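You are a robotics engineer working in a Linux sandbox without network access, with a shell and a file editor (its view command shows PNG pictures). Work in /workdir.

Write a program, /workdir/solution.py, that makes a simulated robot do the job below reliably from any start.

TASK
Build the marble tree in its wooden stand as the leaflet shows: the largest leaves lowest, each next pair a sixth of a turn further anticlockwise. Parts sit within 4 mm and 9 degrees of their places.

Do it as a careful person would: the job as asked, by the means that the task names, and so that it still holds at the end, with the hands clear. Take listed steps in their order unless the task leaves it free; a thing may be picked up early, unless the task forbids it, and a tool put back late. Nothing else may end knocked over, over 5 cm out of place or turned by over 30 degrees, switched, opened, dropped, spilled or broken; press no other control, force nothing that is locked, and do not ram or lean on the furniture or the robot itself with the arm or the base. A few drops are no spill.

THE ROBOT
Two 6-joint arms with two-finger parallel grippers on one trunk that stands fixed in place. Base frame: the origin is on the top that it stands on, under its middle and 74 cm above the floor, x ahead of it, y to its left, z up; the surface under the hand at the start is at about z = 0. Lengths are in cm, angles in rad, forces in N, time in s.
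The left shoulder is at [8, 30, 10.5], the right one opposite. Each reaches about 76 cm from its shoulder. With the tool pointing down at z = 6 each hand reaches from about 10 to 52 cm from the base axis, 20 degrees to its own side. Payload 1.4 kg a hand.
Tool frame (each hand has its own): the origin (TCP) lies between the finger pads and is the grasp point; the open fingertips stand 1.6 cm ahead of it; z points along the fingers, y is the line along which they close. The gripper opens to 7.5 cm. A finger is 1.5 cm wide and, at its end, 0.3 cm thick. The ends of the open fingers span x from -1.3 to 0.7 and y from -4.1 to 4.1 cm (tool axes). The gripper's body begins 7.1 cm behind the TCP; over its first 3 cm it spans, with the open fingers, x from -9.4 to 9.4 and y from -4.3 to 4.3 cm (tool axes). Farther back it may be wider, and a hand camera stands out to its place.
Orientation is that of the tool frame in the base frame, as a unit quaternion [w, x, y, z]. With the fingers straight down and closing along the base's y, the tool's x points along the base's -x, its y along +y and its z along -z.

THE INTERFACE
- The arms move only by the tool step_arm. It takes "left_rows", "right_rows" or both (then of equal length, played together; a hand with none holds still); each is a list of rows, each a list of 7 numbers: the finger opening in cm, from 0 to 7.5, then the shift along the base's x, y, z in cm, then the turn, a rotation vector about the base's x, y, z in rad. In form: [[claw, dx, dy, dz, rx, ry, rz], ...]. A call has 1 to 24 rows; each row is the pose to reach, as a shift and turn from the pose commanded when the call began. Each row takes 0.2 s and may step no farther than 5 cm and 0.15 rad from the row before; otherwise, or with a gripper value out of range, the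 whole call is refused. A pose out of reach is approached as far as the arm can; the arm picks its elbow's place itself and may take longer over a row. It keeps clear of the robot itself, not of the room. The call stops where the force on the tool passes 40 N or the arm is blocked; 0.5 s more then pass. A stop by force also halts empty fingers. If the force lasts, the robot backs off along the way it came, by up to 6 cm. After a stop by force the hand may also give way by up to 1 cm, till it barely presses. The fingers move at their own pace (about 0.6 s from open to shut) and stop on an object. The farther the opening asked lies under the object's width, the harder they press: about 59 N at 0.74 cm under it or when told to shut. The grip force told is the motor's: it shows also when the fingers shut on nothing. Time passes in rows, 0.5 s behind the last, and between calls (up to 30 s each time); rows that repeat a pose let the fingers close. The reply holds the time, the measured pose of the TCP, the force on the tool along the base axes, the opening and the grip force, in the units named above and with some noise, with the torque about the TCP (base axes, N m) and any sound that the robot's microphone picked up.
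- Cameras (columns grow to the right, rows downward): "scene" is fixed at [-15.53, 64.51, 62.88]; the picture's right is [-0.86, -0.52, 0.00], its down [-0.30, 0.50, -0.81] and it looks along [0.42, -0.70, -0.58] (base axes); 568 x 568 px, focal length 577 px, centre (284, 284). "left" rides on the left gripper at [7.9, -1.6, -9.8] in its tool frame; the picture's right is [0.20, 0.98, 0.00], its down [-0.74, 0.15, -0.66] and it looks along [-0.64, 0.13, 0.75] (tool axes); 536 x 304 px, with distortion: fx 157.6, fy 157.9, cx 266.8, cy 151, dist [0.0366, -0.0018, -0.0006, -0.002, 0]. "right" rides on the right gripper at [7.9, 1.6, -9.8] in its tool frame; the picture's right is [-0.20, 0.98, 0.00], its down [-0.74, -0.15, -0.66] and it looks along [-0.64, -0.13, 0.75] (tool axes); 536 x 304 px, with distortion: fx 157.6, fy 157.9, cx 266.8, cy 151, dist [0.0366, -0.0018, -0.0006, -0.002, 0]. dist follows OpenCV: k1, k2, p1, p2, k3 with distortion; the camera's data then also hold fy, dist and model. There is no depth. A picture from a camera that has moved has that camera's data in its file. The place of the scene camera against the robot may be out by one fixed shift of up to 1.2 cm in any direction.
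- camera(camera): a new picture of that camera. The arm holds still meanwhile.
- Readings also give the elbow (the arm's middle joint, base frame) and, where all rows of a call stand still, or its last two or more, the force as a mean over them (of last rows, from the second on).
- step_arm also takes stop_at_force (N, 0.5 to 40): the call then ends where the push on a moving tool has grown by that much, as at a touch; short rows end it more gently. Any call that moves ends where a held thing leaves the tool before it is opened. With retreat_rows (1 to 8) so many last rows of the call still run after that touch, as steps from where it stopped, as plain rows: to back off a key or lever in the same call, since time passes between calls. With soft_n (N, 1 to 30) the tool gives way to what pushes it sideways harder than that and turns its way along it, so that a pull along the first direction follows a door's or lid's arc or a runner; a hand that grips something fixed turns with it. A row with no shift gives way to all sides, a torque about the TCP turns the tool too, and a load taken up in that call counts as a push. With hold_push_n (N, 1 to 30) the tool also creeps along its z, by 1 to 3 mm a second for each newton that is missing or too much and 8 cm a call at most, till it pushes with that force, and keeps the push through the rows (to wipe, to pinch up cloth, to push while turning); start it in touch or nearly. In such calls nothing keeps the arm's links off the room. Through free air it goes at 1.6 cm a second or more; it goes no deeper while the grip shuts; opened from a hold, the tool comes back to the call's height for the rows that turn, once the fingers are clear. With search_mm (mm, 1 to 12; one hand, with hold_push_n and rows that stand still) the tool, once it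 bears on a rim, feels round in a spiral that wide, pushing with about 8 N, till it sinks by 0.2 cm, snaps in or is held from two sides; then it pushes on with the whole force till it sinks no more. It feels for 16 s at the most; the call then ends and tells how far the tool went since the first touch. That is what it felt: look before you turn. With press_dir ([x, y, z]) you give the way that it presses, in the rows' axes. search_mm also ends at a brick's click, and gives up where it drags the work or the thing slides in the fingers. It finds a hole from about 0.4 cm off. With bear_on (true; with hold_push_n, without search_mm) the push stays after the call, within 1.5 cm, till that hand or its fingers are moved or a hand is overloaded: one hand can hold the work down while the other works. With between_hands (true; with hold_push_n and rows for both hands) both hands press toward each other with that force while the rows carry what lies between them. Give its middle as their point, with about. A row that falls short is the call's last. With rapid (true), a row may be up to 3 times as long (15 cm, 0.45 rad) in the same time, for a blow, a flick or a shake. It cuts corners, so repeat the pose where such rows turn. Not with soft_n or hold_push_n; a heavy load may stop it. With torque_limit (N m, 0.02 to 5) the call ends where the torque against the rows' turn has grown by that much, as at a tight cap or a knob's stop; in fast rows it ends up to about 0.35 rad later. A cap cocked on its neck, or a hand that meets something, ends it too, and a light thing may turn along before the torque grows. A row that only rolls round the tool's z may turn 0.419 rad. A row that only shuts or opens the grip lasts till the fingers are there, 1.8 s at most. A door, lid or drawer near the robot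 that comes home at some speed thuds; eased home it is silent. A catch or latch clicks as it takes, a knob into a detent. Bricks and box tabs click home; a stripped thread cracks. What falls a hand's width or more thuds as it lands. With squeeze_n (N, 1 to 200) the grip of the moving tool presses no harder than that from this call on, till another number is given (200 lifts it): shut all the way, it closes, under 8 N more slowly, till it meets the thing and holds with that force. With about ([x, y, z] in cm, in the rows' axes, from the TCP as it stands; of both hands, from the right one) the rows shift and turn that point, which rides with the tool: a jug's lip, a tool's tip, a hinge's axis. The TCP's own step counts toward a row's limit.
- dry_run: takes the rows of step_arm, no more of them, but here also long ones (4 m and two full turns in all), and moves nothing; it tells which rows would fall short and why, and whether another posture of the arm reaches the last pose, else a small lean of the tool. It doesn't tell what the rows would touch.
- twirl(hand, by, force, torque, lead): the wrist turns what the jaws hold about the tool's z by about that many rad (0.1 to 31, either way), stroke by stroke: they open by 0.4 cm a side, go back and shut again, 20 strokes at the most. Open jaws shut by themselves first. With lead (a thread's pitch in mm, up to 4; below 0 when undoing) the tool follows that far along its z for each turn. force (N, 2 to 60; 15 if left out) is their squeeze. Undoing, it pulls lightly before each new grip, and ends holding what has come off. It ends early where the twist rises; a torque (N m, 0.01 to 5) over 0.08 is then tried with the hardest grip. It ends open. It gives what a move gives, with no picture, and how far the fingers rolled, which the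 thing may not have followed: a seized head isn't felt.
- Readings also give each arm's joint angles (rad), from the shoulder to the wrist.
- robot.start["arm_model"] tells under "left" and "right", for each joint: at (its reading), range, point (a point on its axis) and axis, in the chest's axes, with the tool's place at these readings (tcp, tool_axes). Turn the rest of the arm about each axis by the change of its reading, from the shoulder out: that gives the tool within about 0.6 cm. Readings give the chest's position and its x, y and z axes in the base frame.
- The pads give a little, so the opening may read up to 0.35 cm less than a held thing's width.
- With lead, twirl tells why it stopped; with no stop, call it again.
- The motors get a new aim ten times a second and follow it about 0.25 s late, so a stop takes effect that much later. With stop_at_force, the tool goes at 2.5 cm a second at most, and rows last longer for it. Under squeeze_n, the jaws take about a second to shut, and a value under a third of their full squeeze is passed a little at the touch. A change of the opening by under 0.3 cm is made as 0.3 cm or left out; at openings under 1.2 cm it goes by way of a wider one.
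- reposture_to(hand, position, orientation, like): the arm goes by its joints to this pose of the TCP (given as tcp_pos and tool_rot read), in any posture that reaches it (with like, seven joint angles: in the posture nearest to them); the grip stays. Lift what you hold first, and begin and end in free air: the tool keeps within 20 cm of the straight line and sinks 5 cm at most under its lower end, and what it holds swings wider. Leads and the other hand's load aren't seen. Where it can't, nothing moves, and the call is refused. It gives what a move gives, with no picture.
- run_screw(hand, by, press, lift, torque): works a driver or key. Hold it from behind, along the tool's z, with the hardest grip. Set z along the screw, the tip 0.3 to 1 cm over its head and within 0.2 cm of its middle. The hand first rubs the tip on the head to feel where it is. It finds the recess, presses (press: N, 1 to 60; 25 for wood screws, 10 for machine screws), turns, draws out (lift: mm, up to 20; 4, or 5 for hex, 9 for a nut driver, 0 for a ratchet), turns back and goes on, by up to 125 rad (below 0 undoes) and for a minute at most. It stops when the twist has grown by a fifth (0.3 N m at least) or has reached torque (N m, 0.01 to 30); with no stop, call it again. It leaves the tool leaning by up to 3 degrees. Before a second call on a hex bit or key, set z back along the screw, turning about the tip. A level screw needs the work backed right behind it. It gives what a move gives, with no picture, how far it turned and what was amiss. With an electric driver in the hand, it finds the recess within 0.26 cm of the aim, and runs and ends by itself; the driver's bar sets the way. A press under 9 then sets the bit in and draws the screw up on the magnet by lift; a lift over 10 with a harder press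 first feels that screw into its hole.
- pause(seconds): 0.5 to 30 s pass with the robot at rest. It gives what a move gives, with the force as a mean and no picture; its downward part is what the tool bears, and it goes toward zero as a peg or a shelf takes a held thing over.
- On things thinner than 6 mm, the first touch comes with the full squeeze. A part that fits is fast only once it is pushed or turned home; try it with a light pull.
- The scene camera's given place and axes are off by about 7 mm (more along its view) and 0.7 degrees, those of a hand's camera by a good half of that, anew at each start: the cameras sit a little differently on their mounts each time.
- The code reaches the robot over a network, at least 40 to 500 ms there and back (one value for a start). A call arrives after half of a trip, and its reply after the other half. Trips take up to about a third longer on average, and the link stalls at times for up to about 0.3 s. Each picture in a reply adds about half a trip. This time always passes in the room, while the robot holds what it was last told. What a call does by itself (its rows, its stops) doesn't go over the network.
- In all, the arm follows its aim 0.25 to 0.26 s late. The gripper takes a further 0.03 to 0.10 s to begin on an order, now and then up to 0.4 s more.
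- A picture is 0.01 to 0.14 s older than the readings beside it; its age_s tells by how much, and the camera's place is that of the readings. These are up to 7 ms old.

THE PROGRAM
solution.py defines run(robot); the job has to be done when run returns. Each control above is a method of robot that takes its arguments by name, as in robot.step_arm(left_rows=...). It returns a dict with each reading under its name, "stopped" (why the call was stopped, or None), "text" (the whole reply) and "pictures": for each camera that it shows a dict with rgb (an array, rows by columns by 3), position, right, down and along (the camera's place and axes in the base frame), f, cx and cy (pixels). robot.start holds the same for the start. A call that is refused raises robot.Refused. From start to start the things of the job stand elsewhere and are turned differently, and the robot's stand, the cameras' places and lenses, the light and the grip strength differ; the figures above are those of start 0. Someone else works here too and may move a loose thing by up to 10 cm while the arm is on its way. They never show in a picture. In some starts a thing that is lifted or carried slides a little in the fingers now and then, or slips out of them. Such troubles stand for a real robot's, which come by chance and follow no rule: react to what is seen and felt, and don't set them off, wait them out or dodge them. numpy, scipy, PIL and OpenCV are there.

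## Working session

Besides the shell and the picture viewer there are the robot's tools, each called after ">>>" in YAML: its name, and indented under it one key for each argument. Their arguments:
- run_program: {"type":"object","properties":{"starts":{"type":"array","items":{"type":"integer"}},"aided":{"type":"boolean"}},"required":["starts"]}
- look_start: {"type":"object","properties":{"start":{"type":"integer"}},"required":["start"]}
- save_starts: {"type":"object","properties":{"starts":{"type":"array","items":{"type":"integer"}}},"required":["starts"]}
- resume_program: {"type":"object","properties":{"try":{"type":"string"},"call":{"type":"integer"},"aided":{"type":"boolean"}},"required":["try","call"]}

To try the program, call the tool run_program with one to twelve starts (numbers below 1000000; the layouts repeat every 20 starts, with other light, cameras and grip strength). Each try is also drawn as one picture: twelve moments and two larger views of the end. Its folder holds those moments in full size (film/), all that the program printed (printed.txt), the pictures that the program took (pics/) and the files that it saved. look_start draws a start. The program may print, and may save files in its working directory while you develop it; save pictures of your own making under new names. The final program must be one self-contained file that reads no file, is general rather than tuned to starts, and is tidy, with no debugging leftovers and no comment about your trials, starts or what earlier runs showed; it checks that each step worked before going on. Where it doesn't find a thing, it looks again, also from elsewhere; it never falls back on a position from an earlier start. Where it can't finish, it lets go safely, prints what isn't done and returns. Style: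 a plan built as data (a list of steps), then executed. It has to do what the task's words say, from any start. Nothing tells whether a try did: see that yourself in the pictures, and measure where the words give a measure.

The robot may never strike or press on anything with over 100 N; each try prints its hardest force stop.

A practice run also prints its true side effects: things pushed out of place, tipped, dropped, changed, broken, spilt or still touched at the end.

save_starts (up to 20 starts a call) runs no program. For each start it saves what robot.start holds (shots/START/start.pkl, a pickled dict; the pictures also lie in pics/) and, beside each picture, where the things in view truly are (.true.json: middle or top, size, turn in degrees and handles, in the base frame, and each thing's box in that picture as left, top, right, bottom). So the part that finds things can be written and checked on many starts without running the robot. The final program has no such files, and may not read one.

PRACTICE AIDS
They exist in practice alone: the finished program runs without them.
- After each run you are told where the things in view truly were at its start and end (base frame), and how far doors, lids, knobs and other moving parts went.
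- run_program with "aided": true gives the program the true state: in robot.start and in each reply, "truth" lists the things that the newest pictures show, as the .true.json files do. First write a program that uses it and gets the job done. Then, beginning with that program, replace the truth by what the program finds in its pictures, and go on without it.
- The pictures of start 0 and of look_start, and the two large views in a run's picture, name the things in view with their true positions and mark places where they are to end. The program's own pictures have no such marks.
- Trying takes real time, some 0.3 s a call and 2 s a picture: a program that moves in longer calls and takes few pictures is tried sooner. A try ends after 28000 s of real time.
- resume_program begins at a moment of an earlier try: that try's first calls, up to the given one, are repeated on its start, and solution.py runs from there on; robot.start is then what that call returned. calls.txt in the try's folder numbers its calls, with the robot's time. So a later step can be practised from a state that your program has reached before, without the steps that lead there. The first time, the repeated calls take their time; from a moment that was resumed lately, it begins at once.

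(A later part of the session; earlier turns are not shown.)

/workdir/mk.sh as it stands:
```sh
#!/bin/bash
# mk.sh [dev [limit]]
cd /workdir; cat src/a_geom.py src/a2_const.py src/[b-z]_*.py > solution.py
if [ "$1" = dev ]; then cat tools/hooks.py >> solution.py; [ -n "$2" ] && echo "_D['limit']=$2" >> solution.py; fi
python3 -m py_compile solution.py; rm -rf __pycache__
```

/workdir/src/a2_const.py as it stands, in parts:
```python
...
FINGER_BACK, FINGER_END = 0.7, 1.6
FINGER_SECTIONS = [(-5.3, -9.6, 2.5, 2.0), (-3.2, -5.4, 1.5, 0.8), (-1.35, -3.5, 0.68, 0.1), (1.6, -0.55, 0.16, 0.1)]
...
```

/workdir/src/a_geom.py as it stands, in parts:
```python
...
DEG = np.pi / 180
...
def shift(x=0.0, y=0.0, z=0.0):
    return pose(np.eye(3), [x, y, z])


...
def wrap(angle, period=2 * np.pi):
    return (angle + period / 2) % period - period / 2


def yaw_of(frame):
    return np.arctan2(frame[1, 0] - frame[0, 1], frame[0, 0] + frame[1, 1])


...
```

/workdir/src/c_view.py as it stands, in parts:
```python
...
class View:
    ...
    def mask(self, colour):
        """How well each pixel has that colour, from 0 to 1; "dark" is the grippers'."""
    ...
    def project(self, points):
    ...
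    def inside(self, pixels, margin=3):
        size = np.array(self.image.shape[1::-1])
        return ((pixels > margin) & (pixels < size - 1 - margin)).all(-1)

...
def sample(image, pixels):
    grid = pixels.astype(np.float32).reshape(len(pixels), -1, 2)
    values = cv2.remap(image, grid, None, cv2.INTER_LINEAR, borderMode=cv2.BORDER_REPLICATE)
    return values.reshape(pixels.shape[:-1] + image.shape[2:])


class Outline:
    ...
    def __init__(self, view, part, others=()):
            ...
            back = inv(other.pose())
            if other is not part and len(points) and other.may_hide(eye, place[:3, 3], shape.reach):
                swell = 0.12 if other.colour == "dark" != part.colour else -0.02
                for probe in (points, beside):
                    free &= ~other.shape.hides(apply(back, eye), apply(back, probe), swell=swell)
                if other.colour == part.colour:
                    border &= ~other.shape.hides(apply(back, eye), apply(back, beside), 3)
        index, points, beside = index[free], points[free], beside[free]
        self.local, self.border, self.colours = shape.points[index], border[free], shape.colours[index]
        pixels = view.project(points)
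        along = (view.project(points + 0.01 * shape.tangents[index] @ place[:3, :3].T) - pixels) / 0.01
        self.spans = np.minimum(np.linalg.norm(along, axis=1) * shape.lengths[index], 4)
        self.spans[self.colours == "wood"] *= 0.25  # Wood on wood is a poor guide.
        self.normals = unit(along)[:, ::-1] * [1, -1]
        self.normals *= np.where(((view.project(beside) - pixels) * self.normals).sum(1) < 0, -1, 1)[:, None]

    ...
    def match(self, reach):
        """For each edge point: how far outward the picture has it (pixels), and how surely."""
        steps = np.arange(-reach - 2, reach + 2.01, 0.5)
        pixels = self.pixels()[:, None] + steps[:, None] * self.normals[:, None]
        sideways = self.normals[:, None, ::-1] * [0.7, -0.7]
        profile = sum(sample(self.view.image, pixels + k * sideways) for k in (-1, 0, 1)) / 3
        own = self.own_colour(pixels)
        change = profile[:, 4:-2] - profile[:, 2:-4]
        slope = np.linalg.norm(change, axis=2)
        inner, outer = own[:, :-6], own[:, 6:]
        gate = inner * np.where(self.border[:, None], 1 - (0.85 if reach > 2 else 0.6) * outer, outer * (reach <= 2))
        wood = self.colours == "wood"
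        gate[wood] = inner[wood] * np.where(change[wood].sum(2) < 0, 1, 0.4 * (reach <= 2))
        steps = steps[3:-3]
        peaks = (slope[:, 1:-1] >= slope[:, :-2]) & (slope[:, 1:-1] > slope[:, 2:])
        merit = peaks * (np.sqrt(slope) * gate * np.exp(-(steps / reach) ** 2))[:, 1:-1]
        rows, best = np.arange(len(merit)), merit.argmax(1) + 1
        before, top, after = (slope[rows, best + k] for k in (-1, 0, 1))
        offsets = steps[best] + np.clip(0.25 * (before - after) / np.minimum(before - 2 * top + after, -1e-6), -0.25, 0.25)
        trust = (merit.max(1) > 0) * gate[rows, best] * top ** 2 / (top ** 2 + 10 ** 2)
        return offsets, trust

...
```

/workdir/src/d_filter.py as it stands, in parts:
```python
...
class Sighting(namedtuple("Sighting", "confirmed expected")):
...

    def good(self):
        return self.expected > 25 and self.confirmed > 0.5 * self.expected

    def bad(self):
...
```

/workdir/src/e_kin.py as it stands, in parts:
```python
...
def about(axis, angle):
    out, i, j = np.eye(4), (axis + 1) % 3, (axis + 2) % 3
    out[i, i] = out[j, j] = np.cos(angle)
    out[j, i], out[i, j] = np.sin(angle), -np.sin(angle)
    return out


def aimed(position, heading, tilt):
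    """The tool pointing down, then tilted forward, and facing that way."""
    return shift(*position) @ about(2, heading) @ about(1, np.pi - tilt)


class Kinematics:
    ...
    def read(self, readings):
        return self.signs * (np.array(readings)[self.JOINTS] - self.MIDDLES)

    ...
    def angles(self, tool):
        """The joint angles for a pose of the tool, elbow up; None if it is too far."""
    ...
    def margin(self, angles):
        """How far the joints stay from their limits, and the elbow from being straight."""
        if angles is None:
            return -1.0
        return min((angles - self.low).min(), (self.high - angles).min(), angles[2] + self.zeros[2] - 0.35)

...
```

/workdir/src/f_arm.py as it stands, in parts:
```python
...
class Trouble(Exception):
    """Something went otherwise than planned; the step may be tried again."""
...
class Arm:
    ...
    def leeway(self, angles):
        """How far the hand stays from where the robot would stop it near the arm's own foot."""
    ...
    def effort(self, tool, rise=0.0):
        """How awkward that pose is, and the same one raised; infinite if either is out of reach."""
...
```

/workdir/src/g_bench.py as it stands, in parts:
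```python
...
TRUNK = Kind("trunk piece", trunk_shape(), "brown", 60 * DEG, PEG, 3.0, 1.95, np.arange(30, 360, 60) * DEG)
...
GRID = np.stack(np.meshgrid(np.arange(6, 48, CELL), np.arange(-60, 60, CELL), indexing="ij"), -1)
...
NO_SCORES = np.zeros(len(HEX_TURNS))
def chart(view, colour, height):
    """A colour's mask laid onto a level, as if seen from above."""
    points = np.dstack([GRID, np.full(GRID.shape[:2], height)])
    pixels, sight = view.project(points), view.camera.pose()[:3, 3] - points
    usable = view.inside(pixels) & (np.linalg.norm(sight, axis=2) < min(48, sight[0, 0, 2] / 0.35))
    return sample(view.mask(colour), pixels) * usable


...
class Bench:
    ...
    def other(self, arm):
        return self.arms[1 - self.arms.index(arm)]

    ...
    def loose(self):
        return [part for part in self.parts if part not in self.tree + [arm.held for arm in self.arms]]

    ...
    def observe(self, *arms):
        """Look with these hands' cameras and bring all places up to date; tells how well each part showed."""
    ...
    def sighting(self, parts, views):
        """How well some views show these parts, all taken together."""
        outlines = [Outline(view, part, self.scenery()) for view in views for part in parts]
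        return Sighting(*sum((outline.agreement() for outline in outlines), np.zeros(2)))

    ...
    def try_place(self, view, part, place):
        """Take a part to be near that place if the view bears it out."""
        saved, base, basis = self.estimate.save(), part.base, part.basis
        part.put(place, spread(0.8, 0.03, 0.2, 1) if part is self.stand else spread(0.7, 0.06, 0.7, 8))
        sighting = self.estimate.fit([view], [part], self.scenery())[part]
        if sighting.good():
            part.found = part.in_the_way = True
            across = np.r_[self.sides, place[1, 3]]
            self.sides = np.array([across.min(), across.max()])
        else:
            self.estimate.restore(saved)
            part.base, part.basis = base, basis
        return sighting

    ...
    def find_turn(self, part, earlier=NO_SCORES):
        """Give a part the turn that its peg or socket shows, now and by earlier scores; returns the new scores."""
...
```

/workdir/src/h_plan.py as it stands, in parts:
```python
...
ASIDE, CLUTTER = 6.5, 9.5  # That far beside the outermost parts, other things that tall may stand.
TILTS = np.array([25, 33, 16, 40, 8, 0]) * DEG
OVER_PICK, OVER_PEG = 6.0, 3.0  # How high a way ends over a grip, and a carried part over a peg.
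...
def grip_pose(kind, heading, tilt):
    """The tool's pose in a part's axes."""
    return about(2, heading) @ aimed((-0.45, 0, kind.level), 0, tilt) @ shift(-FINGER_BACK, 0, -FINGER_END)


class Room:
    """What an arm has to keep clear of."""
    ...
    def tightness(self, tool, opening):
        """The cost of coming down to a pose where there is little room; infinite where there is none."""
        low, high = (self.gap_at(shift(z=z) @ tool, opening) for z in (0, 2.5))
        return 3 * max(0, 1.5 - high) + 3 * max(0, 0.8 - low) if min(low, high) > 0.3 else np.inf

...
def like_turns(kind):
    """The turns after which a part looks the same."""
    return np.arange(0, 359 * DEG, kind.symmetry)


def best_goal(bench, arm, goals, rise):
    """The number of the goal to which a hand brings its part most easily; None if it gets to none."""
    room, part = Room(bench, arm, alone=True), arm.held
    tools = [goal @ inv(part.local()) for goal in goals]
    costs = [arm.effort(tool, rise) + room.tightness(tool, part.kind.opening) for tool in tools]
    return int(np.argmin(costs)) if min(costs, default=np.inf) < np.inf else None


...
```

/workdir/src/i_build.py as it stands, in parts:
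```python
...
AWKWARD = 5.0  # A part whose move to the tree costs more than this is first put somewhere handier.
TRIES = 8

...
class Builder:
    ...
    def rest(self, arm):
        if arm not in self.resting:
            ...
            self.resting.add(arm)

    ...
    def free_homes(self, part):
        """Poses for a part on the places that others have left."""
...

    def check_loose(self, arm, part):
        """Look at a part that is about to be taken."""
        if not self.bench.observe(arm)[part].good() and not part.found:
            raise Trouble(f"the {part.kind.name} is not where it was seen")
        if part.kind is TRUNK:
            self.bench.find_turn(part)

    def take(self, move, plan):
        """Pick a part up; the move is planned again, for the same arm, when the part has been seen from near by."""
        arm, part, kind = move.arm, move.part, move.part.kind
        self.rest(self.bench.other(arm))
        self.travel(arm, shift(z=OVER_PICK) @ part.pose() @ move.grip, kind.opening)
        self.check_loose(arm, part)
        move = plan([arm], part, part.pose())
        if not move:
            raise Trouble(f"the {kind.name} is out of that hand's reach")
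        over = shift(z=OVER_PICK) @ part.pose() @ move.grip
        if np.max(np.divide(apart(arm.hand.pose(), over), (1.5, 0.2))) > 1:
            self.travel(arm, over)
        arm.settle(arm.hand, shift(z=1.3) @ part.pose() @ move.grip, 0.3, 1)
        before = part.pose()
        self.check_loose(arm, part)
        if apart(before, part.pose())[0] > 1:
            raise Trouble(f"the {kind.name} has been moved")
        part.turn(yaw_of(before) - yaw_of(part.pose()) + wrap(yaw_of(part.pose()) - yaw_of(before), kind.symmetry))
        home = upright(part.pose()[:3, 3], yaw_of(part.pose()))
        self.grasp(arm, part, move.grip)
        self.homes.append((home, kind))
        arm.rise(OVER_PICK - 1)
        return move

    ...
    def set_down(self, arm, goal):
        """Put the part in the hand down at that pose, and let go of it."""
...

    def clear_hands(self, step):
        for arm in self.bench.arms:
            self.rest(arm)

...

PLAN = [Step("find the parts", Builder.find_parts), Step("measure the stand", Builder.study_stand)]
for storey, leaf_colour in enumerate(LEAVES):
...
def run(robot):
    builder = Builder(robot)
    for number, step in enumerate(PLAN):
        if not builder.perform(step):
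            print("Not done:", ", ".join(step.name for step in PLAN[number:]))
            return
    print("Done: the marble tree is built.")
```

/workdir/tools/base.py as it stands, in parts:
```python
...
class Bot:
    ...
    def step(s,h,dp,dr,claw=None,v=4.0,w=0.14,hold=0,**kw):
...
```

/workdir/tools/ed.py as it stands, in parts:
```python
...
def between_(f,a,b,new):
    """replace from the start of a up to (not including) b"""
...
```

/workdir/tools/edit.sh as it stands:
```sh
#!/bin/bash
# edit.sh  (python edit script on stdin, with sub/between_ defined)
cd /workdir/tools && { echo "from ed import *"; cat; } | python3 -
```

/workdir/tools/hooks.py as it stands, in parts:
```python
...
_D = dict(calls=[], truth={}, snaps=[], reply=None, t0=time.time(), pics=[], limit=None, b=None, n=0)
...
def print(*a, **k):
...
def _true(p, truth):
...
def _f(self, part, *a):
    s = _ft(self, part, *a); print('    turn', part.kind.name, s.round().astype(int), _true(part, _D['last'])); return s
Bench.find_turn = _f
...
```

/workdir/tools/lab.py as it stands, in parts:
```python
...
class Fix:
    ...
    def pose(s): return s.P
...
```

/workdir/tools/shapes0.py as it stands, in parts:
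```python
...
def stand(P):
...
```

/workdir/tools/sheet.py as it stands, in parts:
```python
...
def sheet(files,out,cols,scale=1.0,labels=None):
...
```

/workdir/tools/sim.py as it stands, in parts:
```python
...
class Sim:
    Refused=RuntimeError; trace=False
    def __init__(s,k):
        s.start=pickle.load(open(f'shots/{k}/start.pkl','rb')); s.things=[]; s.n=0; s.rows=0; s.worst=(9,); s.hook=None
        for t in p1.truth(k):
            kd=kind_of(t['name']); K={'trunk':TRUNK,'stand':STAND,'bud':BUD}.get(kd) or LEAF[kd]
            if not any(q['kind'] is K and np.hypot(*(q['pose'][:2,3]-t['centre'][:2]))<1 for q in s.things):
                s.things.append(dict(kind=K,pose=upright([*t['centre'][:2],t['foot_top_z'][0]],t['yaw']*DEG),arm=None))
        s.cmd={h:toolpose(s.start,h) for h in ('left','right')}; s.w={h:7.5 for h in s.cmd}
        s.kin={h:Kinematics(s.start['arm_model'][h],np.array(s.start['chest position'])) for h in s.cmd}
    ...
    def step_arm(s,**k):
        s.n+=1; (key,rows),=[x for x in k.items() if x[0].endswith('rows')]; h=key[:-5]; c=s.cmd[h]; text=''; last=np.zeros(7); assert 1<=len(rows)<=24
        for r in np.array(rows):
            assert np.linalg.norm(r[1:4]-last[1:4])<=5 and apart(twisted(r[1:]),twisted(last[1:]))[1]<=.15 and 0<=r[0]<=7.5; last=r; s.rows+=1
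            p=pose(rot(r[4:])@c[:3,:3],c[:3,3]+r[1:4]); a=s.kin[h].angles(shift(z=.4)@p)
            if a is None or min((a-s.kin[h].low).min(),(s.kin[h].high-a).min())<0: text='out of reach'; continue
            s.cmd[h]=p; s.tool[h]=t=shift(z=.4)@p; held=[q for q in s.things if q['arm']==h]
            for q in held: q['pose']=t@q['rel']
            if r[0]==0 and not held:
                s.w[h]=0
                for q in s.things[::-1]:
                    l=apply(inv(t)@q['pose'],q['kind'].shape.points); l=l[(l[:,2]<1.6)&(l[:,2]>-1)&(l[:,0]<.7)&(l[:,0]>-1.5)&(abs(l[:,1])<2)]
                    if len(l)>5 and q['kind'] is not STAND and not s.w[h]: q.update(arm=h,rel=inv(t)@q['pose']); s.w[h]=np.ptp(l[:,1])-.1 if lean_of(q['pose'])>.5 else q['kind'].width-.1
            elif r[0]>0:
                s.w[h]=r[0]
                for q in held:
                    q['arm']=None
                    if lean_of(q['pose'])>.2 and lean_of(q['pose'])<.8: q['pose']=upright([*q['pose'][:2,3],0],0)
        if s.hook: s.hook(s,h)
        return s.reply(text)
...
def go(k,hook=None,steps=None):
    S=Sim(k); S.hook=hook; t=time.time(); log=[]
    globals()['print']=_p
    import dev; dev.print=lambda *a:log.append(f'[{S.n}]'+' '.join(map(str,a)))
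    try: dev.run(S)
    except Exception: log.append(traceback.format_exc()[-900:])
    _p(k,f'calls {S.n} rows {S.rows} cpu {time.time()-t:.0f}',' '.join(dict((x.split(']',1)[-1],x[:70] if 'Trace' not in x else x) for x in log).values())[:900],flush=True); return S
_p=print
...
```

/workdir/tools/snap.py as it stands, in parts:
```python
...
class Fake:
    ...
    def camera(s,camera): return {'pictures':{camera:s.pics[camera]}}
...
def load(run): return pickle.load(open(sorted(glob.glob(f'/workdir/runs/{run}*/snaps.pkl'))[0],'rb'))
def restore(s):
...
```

View /workdir/view/a.png

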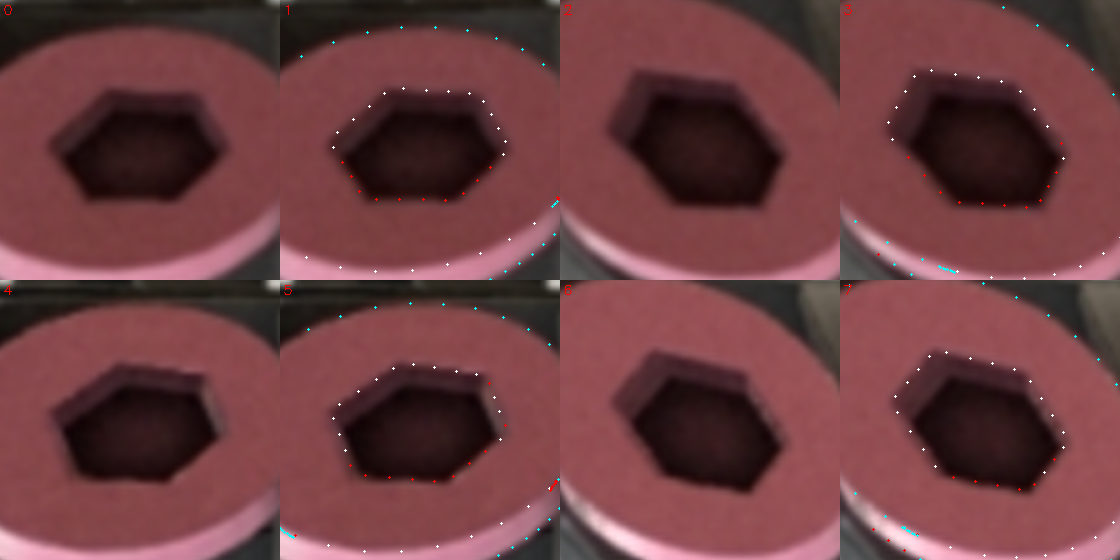

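```bash
cd /workdir && tools/edit.sh <<'E'
sub('c_view.py','''        self.local, self.border, self.colours = shape.points[index], border[free], shape.colours[index]
''','''        self.local, self.border, self.colours = shape.points[index], border[free], shape.colours[index]
        self.brink = (front1 != front2)[index]  # Something else may show beyond it, if only a hole.
''')
sub('c_view.py','''        gate = inner * np.where(self.border[:, None], 1 - (0.85 if reach > 2 else 0.6) * outer, outer * (reach <= 2))
''','''        gate = inner * np.where(self.border[:, None], 1 - (0.85 if reach > 2 else 0.6) * outer,
                                np.maximum(outer, 0.7 * self.brink[:, None]) * (reach <= 2))
''')
E
cat > tools/t3.py <<'E'
# trunk turn accuracy at picks
from snap import *
import re
for run in sys.argv[1:]:
    S=load(run); L=open(glob.glob(f'runs/{run}/debug.txt')[0]).read().split('\n'); out=[]; cur=None
    for j,l in enumerate(L):
        if l.startswith('=='): cur=l
        m=re.match(r'  move \w+ cost \S+ at \[(.*?)\]',l)
        if m and 'trunk' in cur:
            at=np.array(m.group(1).split(),float); looks=[int(re.match(r'  look#(\d+)',x).group(1)) for x in L[j:j+9] if re.match(r'  look#\d+ call\d+ [lr] ',x)][:2]; res=[]
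            for i in looks:
                b,arms,T=restore(S[i]); s=b.observe(*arms); p=min([p for p in b.parts if p.kind is TRUNK],key=lambda p:np.linalg.norm(p.pose()[:3,3]-at))
                t=min([t for t in T if t['name']=='trunk piece'],key=lambda t:np.linalg.norm(t['centre'][:2]-p.pose()[:2,3]),default=None)
                if t is None or np.linalg.norm(t['centre'][:2]-p.pose()[:2,3])>2.5: res.append('none'); continue
                sc=b.find_turn(p); res.append('%.0f(%.0f %.2f)'%(wrap(yaw_of(p.pose())/DEG-t['yaw'],60),sc[14:17].mean()-np.r_[sc[:8],sc[23:]].max(),s[p].confirmed/max(1,s[p].expected)))
            out.append('/'.join(res))
    print(run,'  '.join(out),flush=True)
E
(python3 tools/t3.py 020_start0 020_start1 020_start2 & python3 tools/t3.py 020_start3 020_start4 020_start12; wait) 2>&1 | cut -c1-400
```

```text
020_start0 -0(13 1.00)/-2(6 1.00)  2(4 0.99)/-1(13 0.94)  -1(11 0.98)/-1(14 0.99)  3(8 1.00)/2(12 1.00)  2(8 0.98)/0(22 1.00)
020_start3 1(9 1.00)/-1(16 1.00)  1(10 1.00)/-1(13 0.99)  -1(13 1.00)/-1(10 0.92)  -0(17 1.00)/-3(17 1.00)  0(8 0.98)/-0(11 0.99)  0(6 1.00)/-1(9 0.94)
020_start1 3(6 0.98)/-1(17 1.00)  1(11 1.00)/-2(10 1.00)  -0(8 1.00)/-0(6 1.00)
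020_start4 3(9 0.98)/1(13 1.00)  0(10 1.00)/-1(14 1.00)  -1(6 1.00)/-4(14 0.92)  2(14 0.87)/-1(17 0.88)  -0(11 0.94)/-2(14 0.90)  -0(11 0.99)/1(9 1.00)
020_start12 3(9 1.00)/-1(17 1.00)  -1(10 1.00)/-2(16 1.00)  0(9 1.00)/2(6 0.95)  2(8 0.97)/-0(24 1.00)
020_start2 -1(8 0.98)/2(18 0.96)  -1(7 0.97)/-26(2 0.00)  none/none  -2(4 1.00)/-2(11 1.00)  -4(5 1.00)/-1(8 0.99)  -6(4 1.00)/1(12 1.00)  -2(6 1.00)/-18(0 0.00)  none
```

```bash
cd /workdir && tools/edit.sh <<'E'
sub('d_filter.py','''    def good(self):
        return self.expected > 25 and self.confirmed > 0.5 * self.expected
''','''    def good(self, share=0.5):
        return self.expected > 25 and self.confirmed > share * self.expected
''')
sub('g_bench.py','''        if sighting.good():
            part.found''','''        if sighting.good(0.55 if part is self.stand else 0.68):
            part.found''')
between_('i_build.py','    def check_loose(','    def take(','''    def check_loose(self, arm, part, scores=NO_SCORES):
        """Look at a part that is about to be taken."""
        if not self.bench.observe(arm)[part].good() and not part.found:
            raise Trouble(f"the {part.kind.name} is not where it was seen")
        return self.bench.find_turn(part, scores) if part.kind is TRUNK else scores

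''')
sub('i_build.py','''        self.check_loose(arm, part)
        move = plan''','''        scores = self.check_loose(arm, part)
        move = plan''')
sub('i_build.py','''        self.check_loose(arm, part)
        if apart''','''        self.check_loose(arm, part, scores)
        if apart''')
between_('i_build.py','    def clear_hands(','PLAN = [','''    def put_back(self):
        """Set what a hand holds down on a free place."""
        for arm in self.bench.arms:
            if arm.held:
                goals = [home @ about(2, turn) for home in self.free_homes(arm.held) for turn in like_turns(arm.held.kind)]
                best = best_goal(self.bench, arm, goals, OVER_PICK)
                if best is not None:
                    self.rest(self.bench.other(arm))
                    self.set_down(arm, goals[best])

    def clear_hands(self, step):
        self.put_back()
        for arm in self.bench.arms:
            self.rest(arm)

    def perform(self, step):
        """Try a step till it has worked; every third try begins with empty hands."""
        self.spoilt = []
        for attempt in range(TRIES):
            try:
                if attempt % 3 == 0:
                    self.put_back()
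                step.action(self, step)
                return True
            except Trouble as trouble:
                print(f"Trouble: {trouble}.")
        return False


''')
sub('i_build.py','''            print("Not done:",''','''            builder.perform(PLAN[-1])
            print("Not done:",''')
sub('i_build.py','TRIES = 8','TRIES = 9')
sub('/workdir/tools/hooks.py',"print('    turn', part.kind.name, s.round().astype(int), _true(part, _D['last']))","print('    turn', part.kind.name, round(s[14:17].mean()-np.r_[s[:8],s[23:]].max()), _true(part, _D['last']))")
E
./mk.sh dev; (python3 tools/sim.py 0 3 12 & python3 tools/sim.py 5 14 10; wait) 2>&1 | cut -c1-300
```

```text
5 calls 177 rows 1349 cpu 24 [108]Trying another viewpoint: the arm fell short. [107]Trying another viewpoint: there is no free way. [175]Trouble: no hand can take the trunk piece to the tree. [177]Not done: put on trunk piece 6, put on the red leaves, put on the
0 calls 210 rows 1638 cpu 24 [91]Trying another viewpoint: the arm fell short. [210]Done: the marble tree is built.
14 calls 67 rows 510 cpu 8 [65]Trouble: no hand can take the blue leaf pair to the tree. [67]Not done: put on the blue leaves, put on trunk piece 3, put on the
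3 calls 207 rows 1626 cpu 23 [207]Done: the marble tree is built.
10 calls 241 rows 2008 cpu 35 [181]Trying another viewpoint: the arm fell short. [241]Done: the marble tree is built.
12 calls 208 rows 1571 cpu 21 [208]Done: the marble tree is built.
```

```bash
cd /workdir && cat > tools/t4.py <<'E'
from sim import *
import sim,dev
from collections import Counter
_f=Builder.fetch
def f(self,step):
    try: return _f(self,step)
    except Trouble as t:
        if 'no hand' in str(t):
            b=self.bench
            for p in b.loose():
                if p.kind is step.kind:
                    print('part',p.pose()[:3,3],yaw_of(p.pose())/DEG,'tree',b.stand.pose()[:3,3],[a.kinematics.base for a in b.arms])
                    for a in b.arms:
                        room=Room(b,a,alone=True,target=p); c=Counter(); ok=[]
                        for tilt in np.array([40,33,25,16,8,0,-8,-16,-25])*DEG:
                          for h in p.kind.headings:
                            g=grip_pose(p.kind,h,tilt); T=p.pose()@g; an=a.kinematics.angles(T)
                            if an is None: c['far']+=1; continue
                            m=a.kinematics.margin(an)
                            if m<=.1: c['lim%d'%np.argmin(np.minimum(an-a.kinematics.low,a.kinematics.high-an))]+=1; continue
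                            if a.effort(T,OVER_PICK)==np.inf: c['lee' if a.leeway(an)<.84 else 'up']+=1; continue
                            if room.tightness(T,p.kind.opening)==np.inf: c['tight']+=1; continue
                            ok.append((round(tilt/DEG),round(h/DEG),round(a.effort(T,OVER_PICK),1),round(room.tightness(T,p.kind.opening),1)))
                        print(a.side,dict(c),ok[:14])
                    print('homes',[(h[:2,3].round(),) for h in self.free_homes(p)])
            raise SystemExit
        raise
Builder.fetch=f
go(int(sys.argv[1]))
E
(python3 tools/t4.py 5 > /tmp/a5 & python3 tools/t4.py 14 > /tmp/a14; wait); cat /tmp/a5 /tmp/a14 | cut -c1-420
```

```text
part [ 16.6 -34.3   0.4] -71.0 tree [ 24.6 -13.8   0. ] [array([ 6.01, 29.99,  0.  ]), array([  6.01, -30.01,   0.  ])]
left {'far': 53, 'lim5': 1} []
right {'lee': 30, 'lim5': 18, 'up': 3, 'lim3': 1} [(-16, 30, np.float64(0.8), np.float64(2.5)), (-16, 90, np.float64(0.8), 0)]
homes [(array([ 18., -40.]),), (array([25.,  9.]),), (array([ 24., -39.]),), (array([17., 21.]),), (array([ 20., -46.]),), (array([32., 23.]),), (array([ 23., -33.]),), (array([33.,  8.]),), (array([ 26., -45.]),), (array([18.,  6.]),)]
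part [16.6 31.7  0. ] 86.0 tree [30.1 -8.3  0. ] [array([ 6.  , 29.98,  0.  ]), array([  6.  , -30.02,   0.  ])]
left {'lim5': 69, 'lee': 131, 'lim1': 1, 'tight': 11, 'up': 1, 'lim3': 2} [(-16, 225, np.float64(1.1), np.float64(1.3))]
right {'up': 3, 'far': 204, 'lim2': 1, 'lim5': 8} []
homes [(array([32., 14.]),)]
```

```bash
cd /workdir && tools/edit.sh <<'E'
sub('h_plan.py','[25, 33, 16, 40, 8, 0]','[25, 33, 16, 40, 8, 0, -8, -16, -24]')
sub('h_plan.py','''    return about(2, heading) @ aimed((-0.45, 0, kind.level), 0, tilt) @ shift(-FINGER_BACK, 0, -FINGER_END)''','''    level = kind.level + (FINGER_BACK - FINGER_SECTIONS[-1][1]) * max(0, -np.sin(tilt))
    return about(2, heading) @ aimed((-0.45, 0, level), 0, tilt) @ shift(-FINGER_BACK, 0, -FINGER_END)''')
sub('/workdir/tools/sim.py',"    _p(k,f'calls","    _p(k,'picks',S.picks,f'calls")
sub('/workdir/tools/sim.py',"trace=False","trace=False; picks=0")
sub('/workdir/tools/sim.py',"q.update(arm=h,","S_=setattr(s,'picks',s.picks+1); q.update(arm=h,")
E
(python3 tools/sim.py 5 0 1 2 6 7 8 9 11 & python3 tools/sim.py 14 10 13 15 18 19 3 4 12; wait) 2>&1 | cut -c1-250
```

```text
14 picks 3 calls 67 rows 510 cpu 9 [65]Trouble: no hand can take the blue leaf pair to the tree. [67]Not done: put on the blue leaves, put on trunk piece 3, put on the
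5 picks 14 calls 237 rows 1809 cpu 25 [108]Trying another viewpoint: the arm fell short. [107]Trying another viewpoint: there is no free way. [237]Done: the marble tree is built.
10 picks 14 calls 241 rows 2008 cpu 36 [181]Trying another viewpoint: the arm fell short. [241]Done: the marble tree is built.
0 picks 13 calls 210 rows 1638 cpu 27 [91]Trying another viewpoint: the arm fell short. [210]Done: the marble tree is built.
13 picks 13 calls 209 rows 1659 cpu 31 [120]Trying another viewpoint: the arm fell short. [209]Done: the marble tree is built.
1 picks 13 calls 207 rows 1595 cpu 24 [207]Done: the marble tree is built.
15 picks 13 calls 209 rows 1571 cpu 25 [209]Done: the marble tree is built.
2 picks 13 calls 207 rows 1608 cpu 26 [207]Done: the marble tree is built.
18 picks 13 calls 209 rows 1537 cpu 20 [209]Done: the marble tree is built.
6 picks 13 calls 208 rows 1594 cpu 22 [208]Done: the marble tree is built.
19 picks 13 calls 208 rows 1624 cpu 16 [208]Done: the marble tree is built.
7 picks 13 calls 208 rows 1606 cpu 23 [208]Done: the marble tree is built.
3 picks 13 calls 207 rows 1626 cpu 22 [207]Done: the marble tree is built.
8 picks 13 calls 207 rows 1561 cpu 21 [207]Done: the marble tree is built.
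4 picks 13 calls 210 rows 1612 cpu 22 [210]Done: the marble tree is built.
9 picks 13 calls 207 rows 1585 cpu 24 [207]Done: the marble tree is built.
12 picks 13 calls 208 rows 1571 cpu 23 [208]Done: the marble tree is built.
11 picks 13 calls 209 rows 1612 cpu 22 [209]Done: the marble tree is built.
```

```bash
cd /workdir && cat > tools/t5.py <<'E'
from snap import *
ims=[]
for run in sys.argv[1:]:
    S=load(run); acc=np.zeros(GRID.shape[:2]+(3,)); best=np.zeros(GRID.shape[:2]); m=np.zeros(GRID.shape[:2])
    for i in range(5):
        b,arms,T=restore(S[i]); b.observe(*arms); v=b.views[0]
        P=np.dstack([GRID,np.zeros(GRID.shape[:2])]); px=v.project(P); s=v.camera.pose()[:3,3]-P; w=v.inside(px)*s[...,2]/np.linalg.norm(s,axis=2)*(sample(v.mask('dark'),px)<.5)
        k=w>best; acc[k]=sample(v.image,px)[k]; best[k]=w[k]; m=np.maximum(m,chart(v,'table',0))
    ims+=[acc[::-1,::-1,::-1].astype(np.uint8),np.dstack([m[::-1,::-1]*255]*3).astype(np.uint8)]
sheet(ims,'view/a.png',2)
E
python3 tools/t5.py 020_start0 020_start1 020_start12 021_start4
```

```text
(no output)
```

View /workdir/view/a.png

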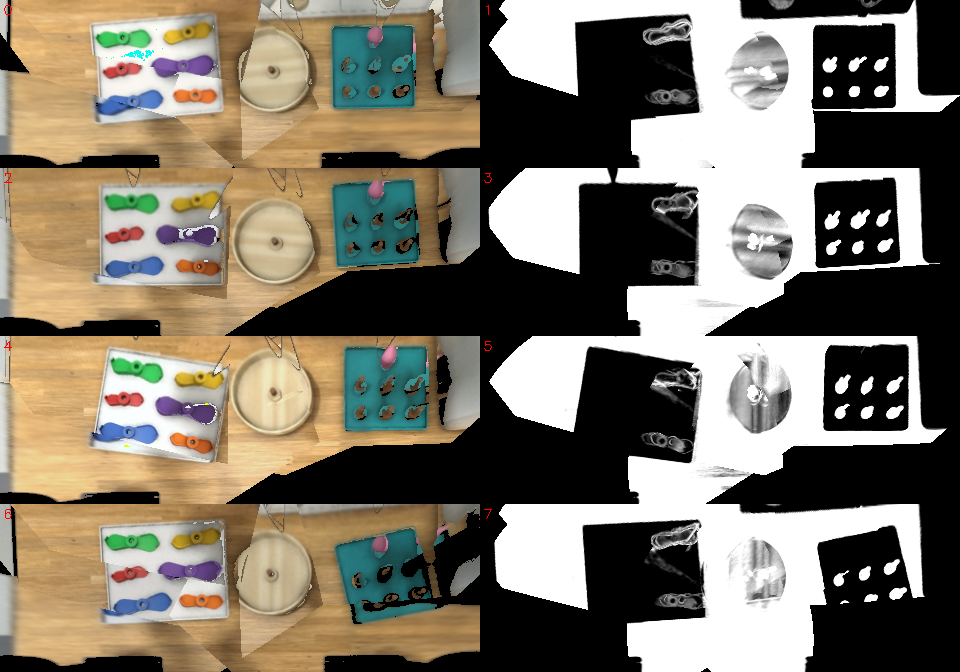

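```bash
cd /workdir && ./mk.sh dev; cat > tools/sum.py <<'E'
# sum.py RUN : compact summary of a run's tries
import sys,glob,re,pickle,numpy as np
from collections import Counter
for d in sorted(glob.glob(f'/workdir/runs/{sys.argv[1]}_*'),key=lambda d:int(d.split('start')[-1])):
    try: L=open(d+'/debug.txt').read().split('\n')
    except FileNotFoundError: L=open(d+'/printed.txt').read().split('\n')
    out=[];cur=''
    for l in L:
        if l.startswith('=='): cur=l.split(' call')[0].replace('== put on ','').replace('the ','').replace(' leaves','').replace('trunk piece ','T'); t=l
        elif l.startswith(('Trouble','Trying','CRASH','   STOP','   SHORT')): out.append(cur+': '+l.replace('Trouble: the ','').strip()[:60])
    print(d.split('/')[-1],L[-2][:30],'|',re.sub(r'.* call','c',t),'|','; '.join(k+(f' x{n}' if n>1 else '') for k,n in Counter(out).items())[:600])
E
```

```text
(no output)
```

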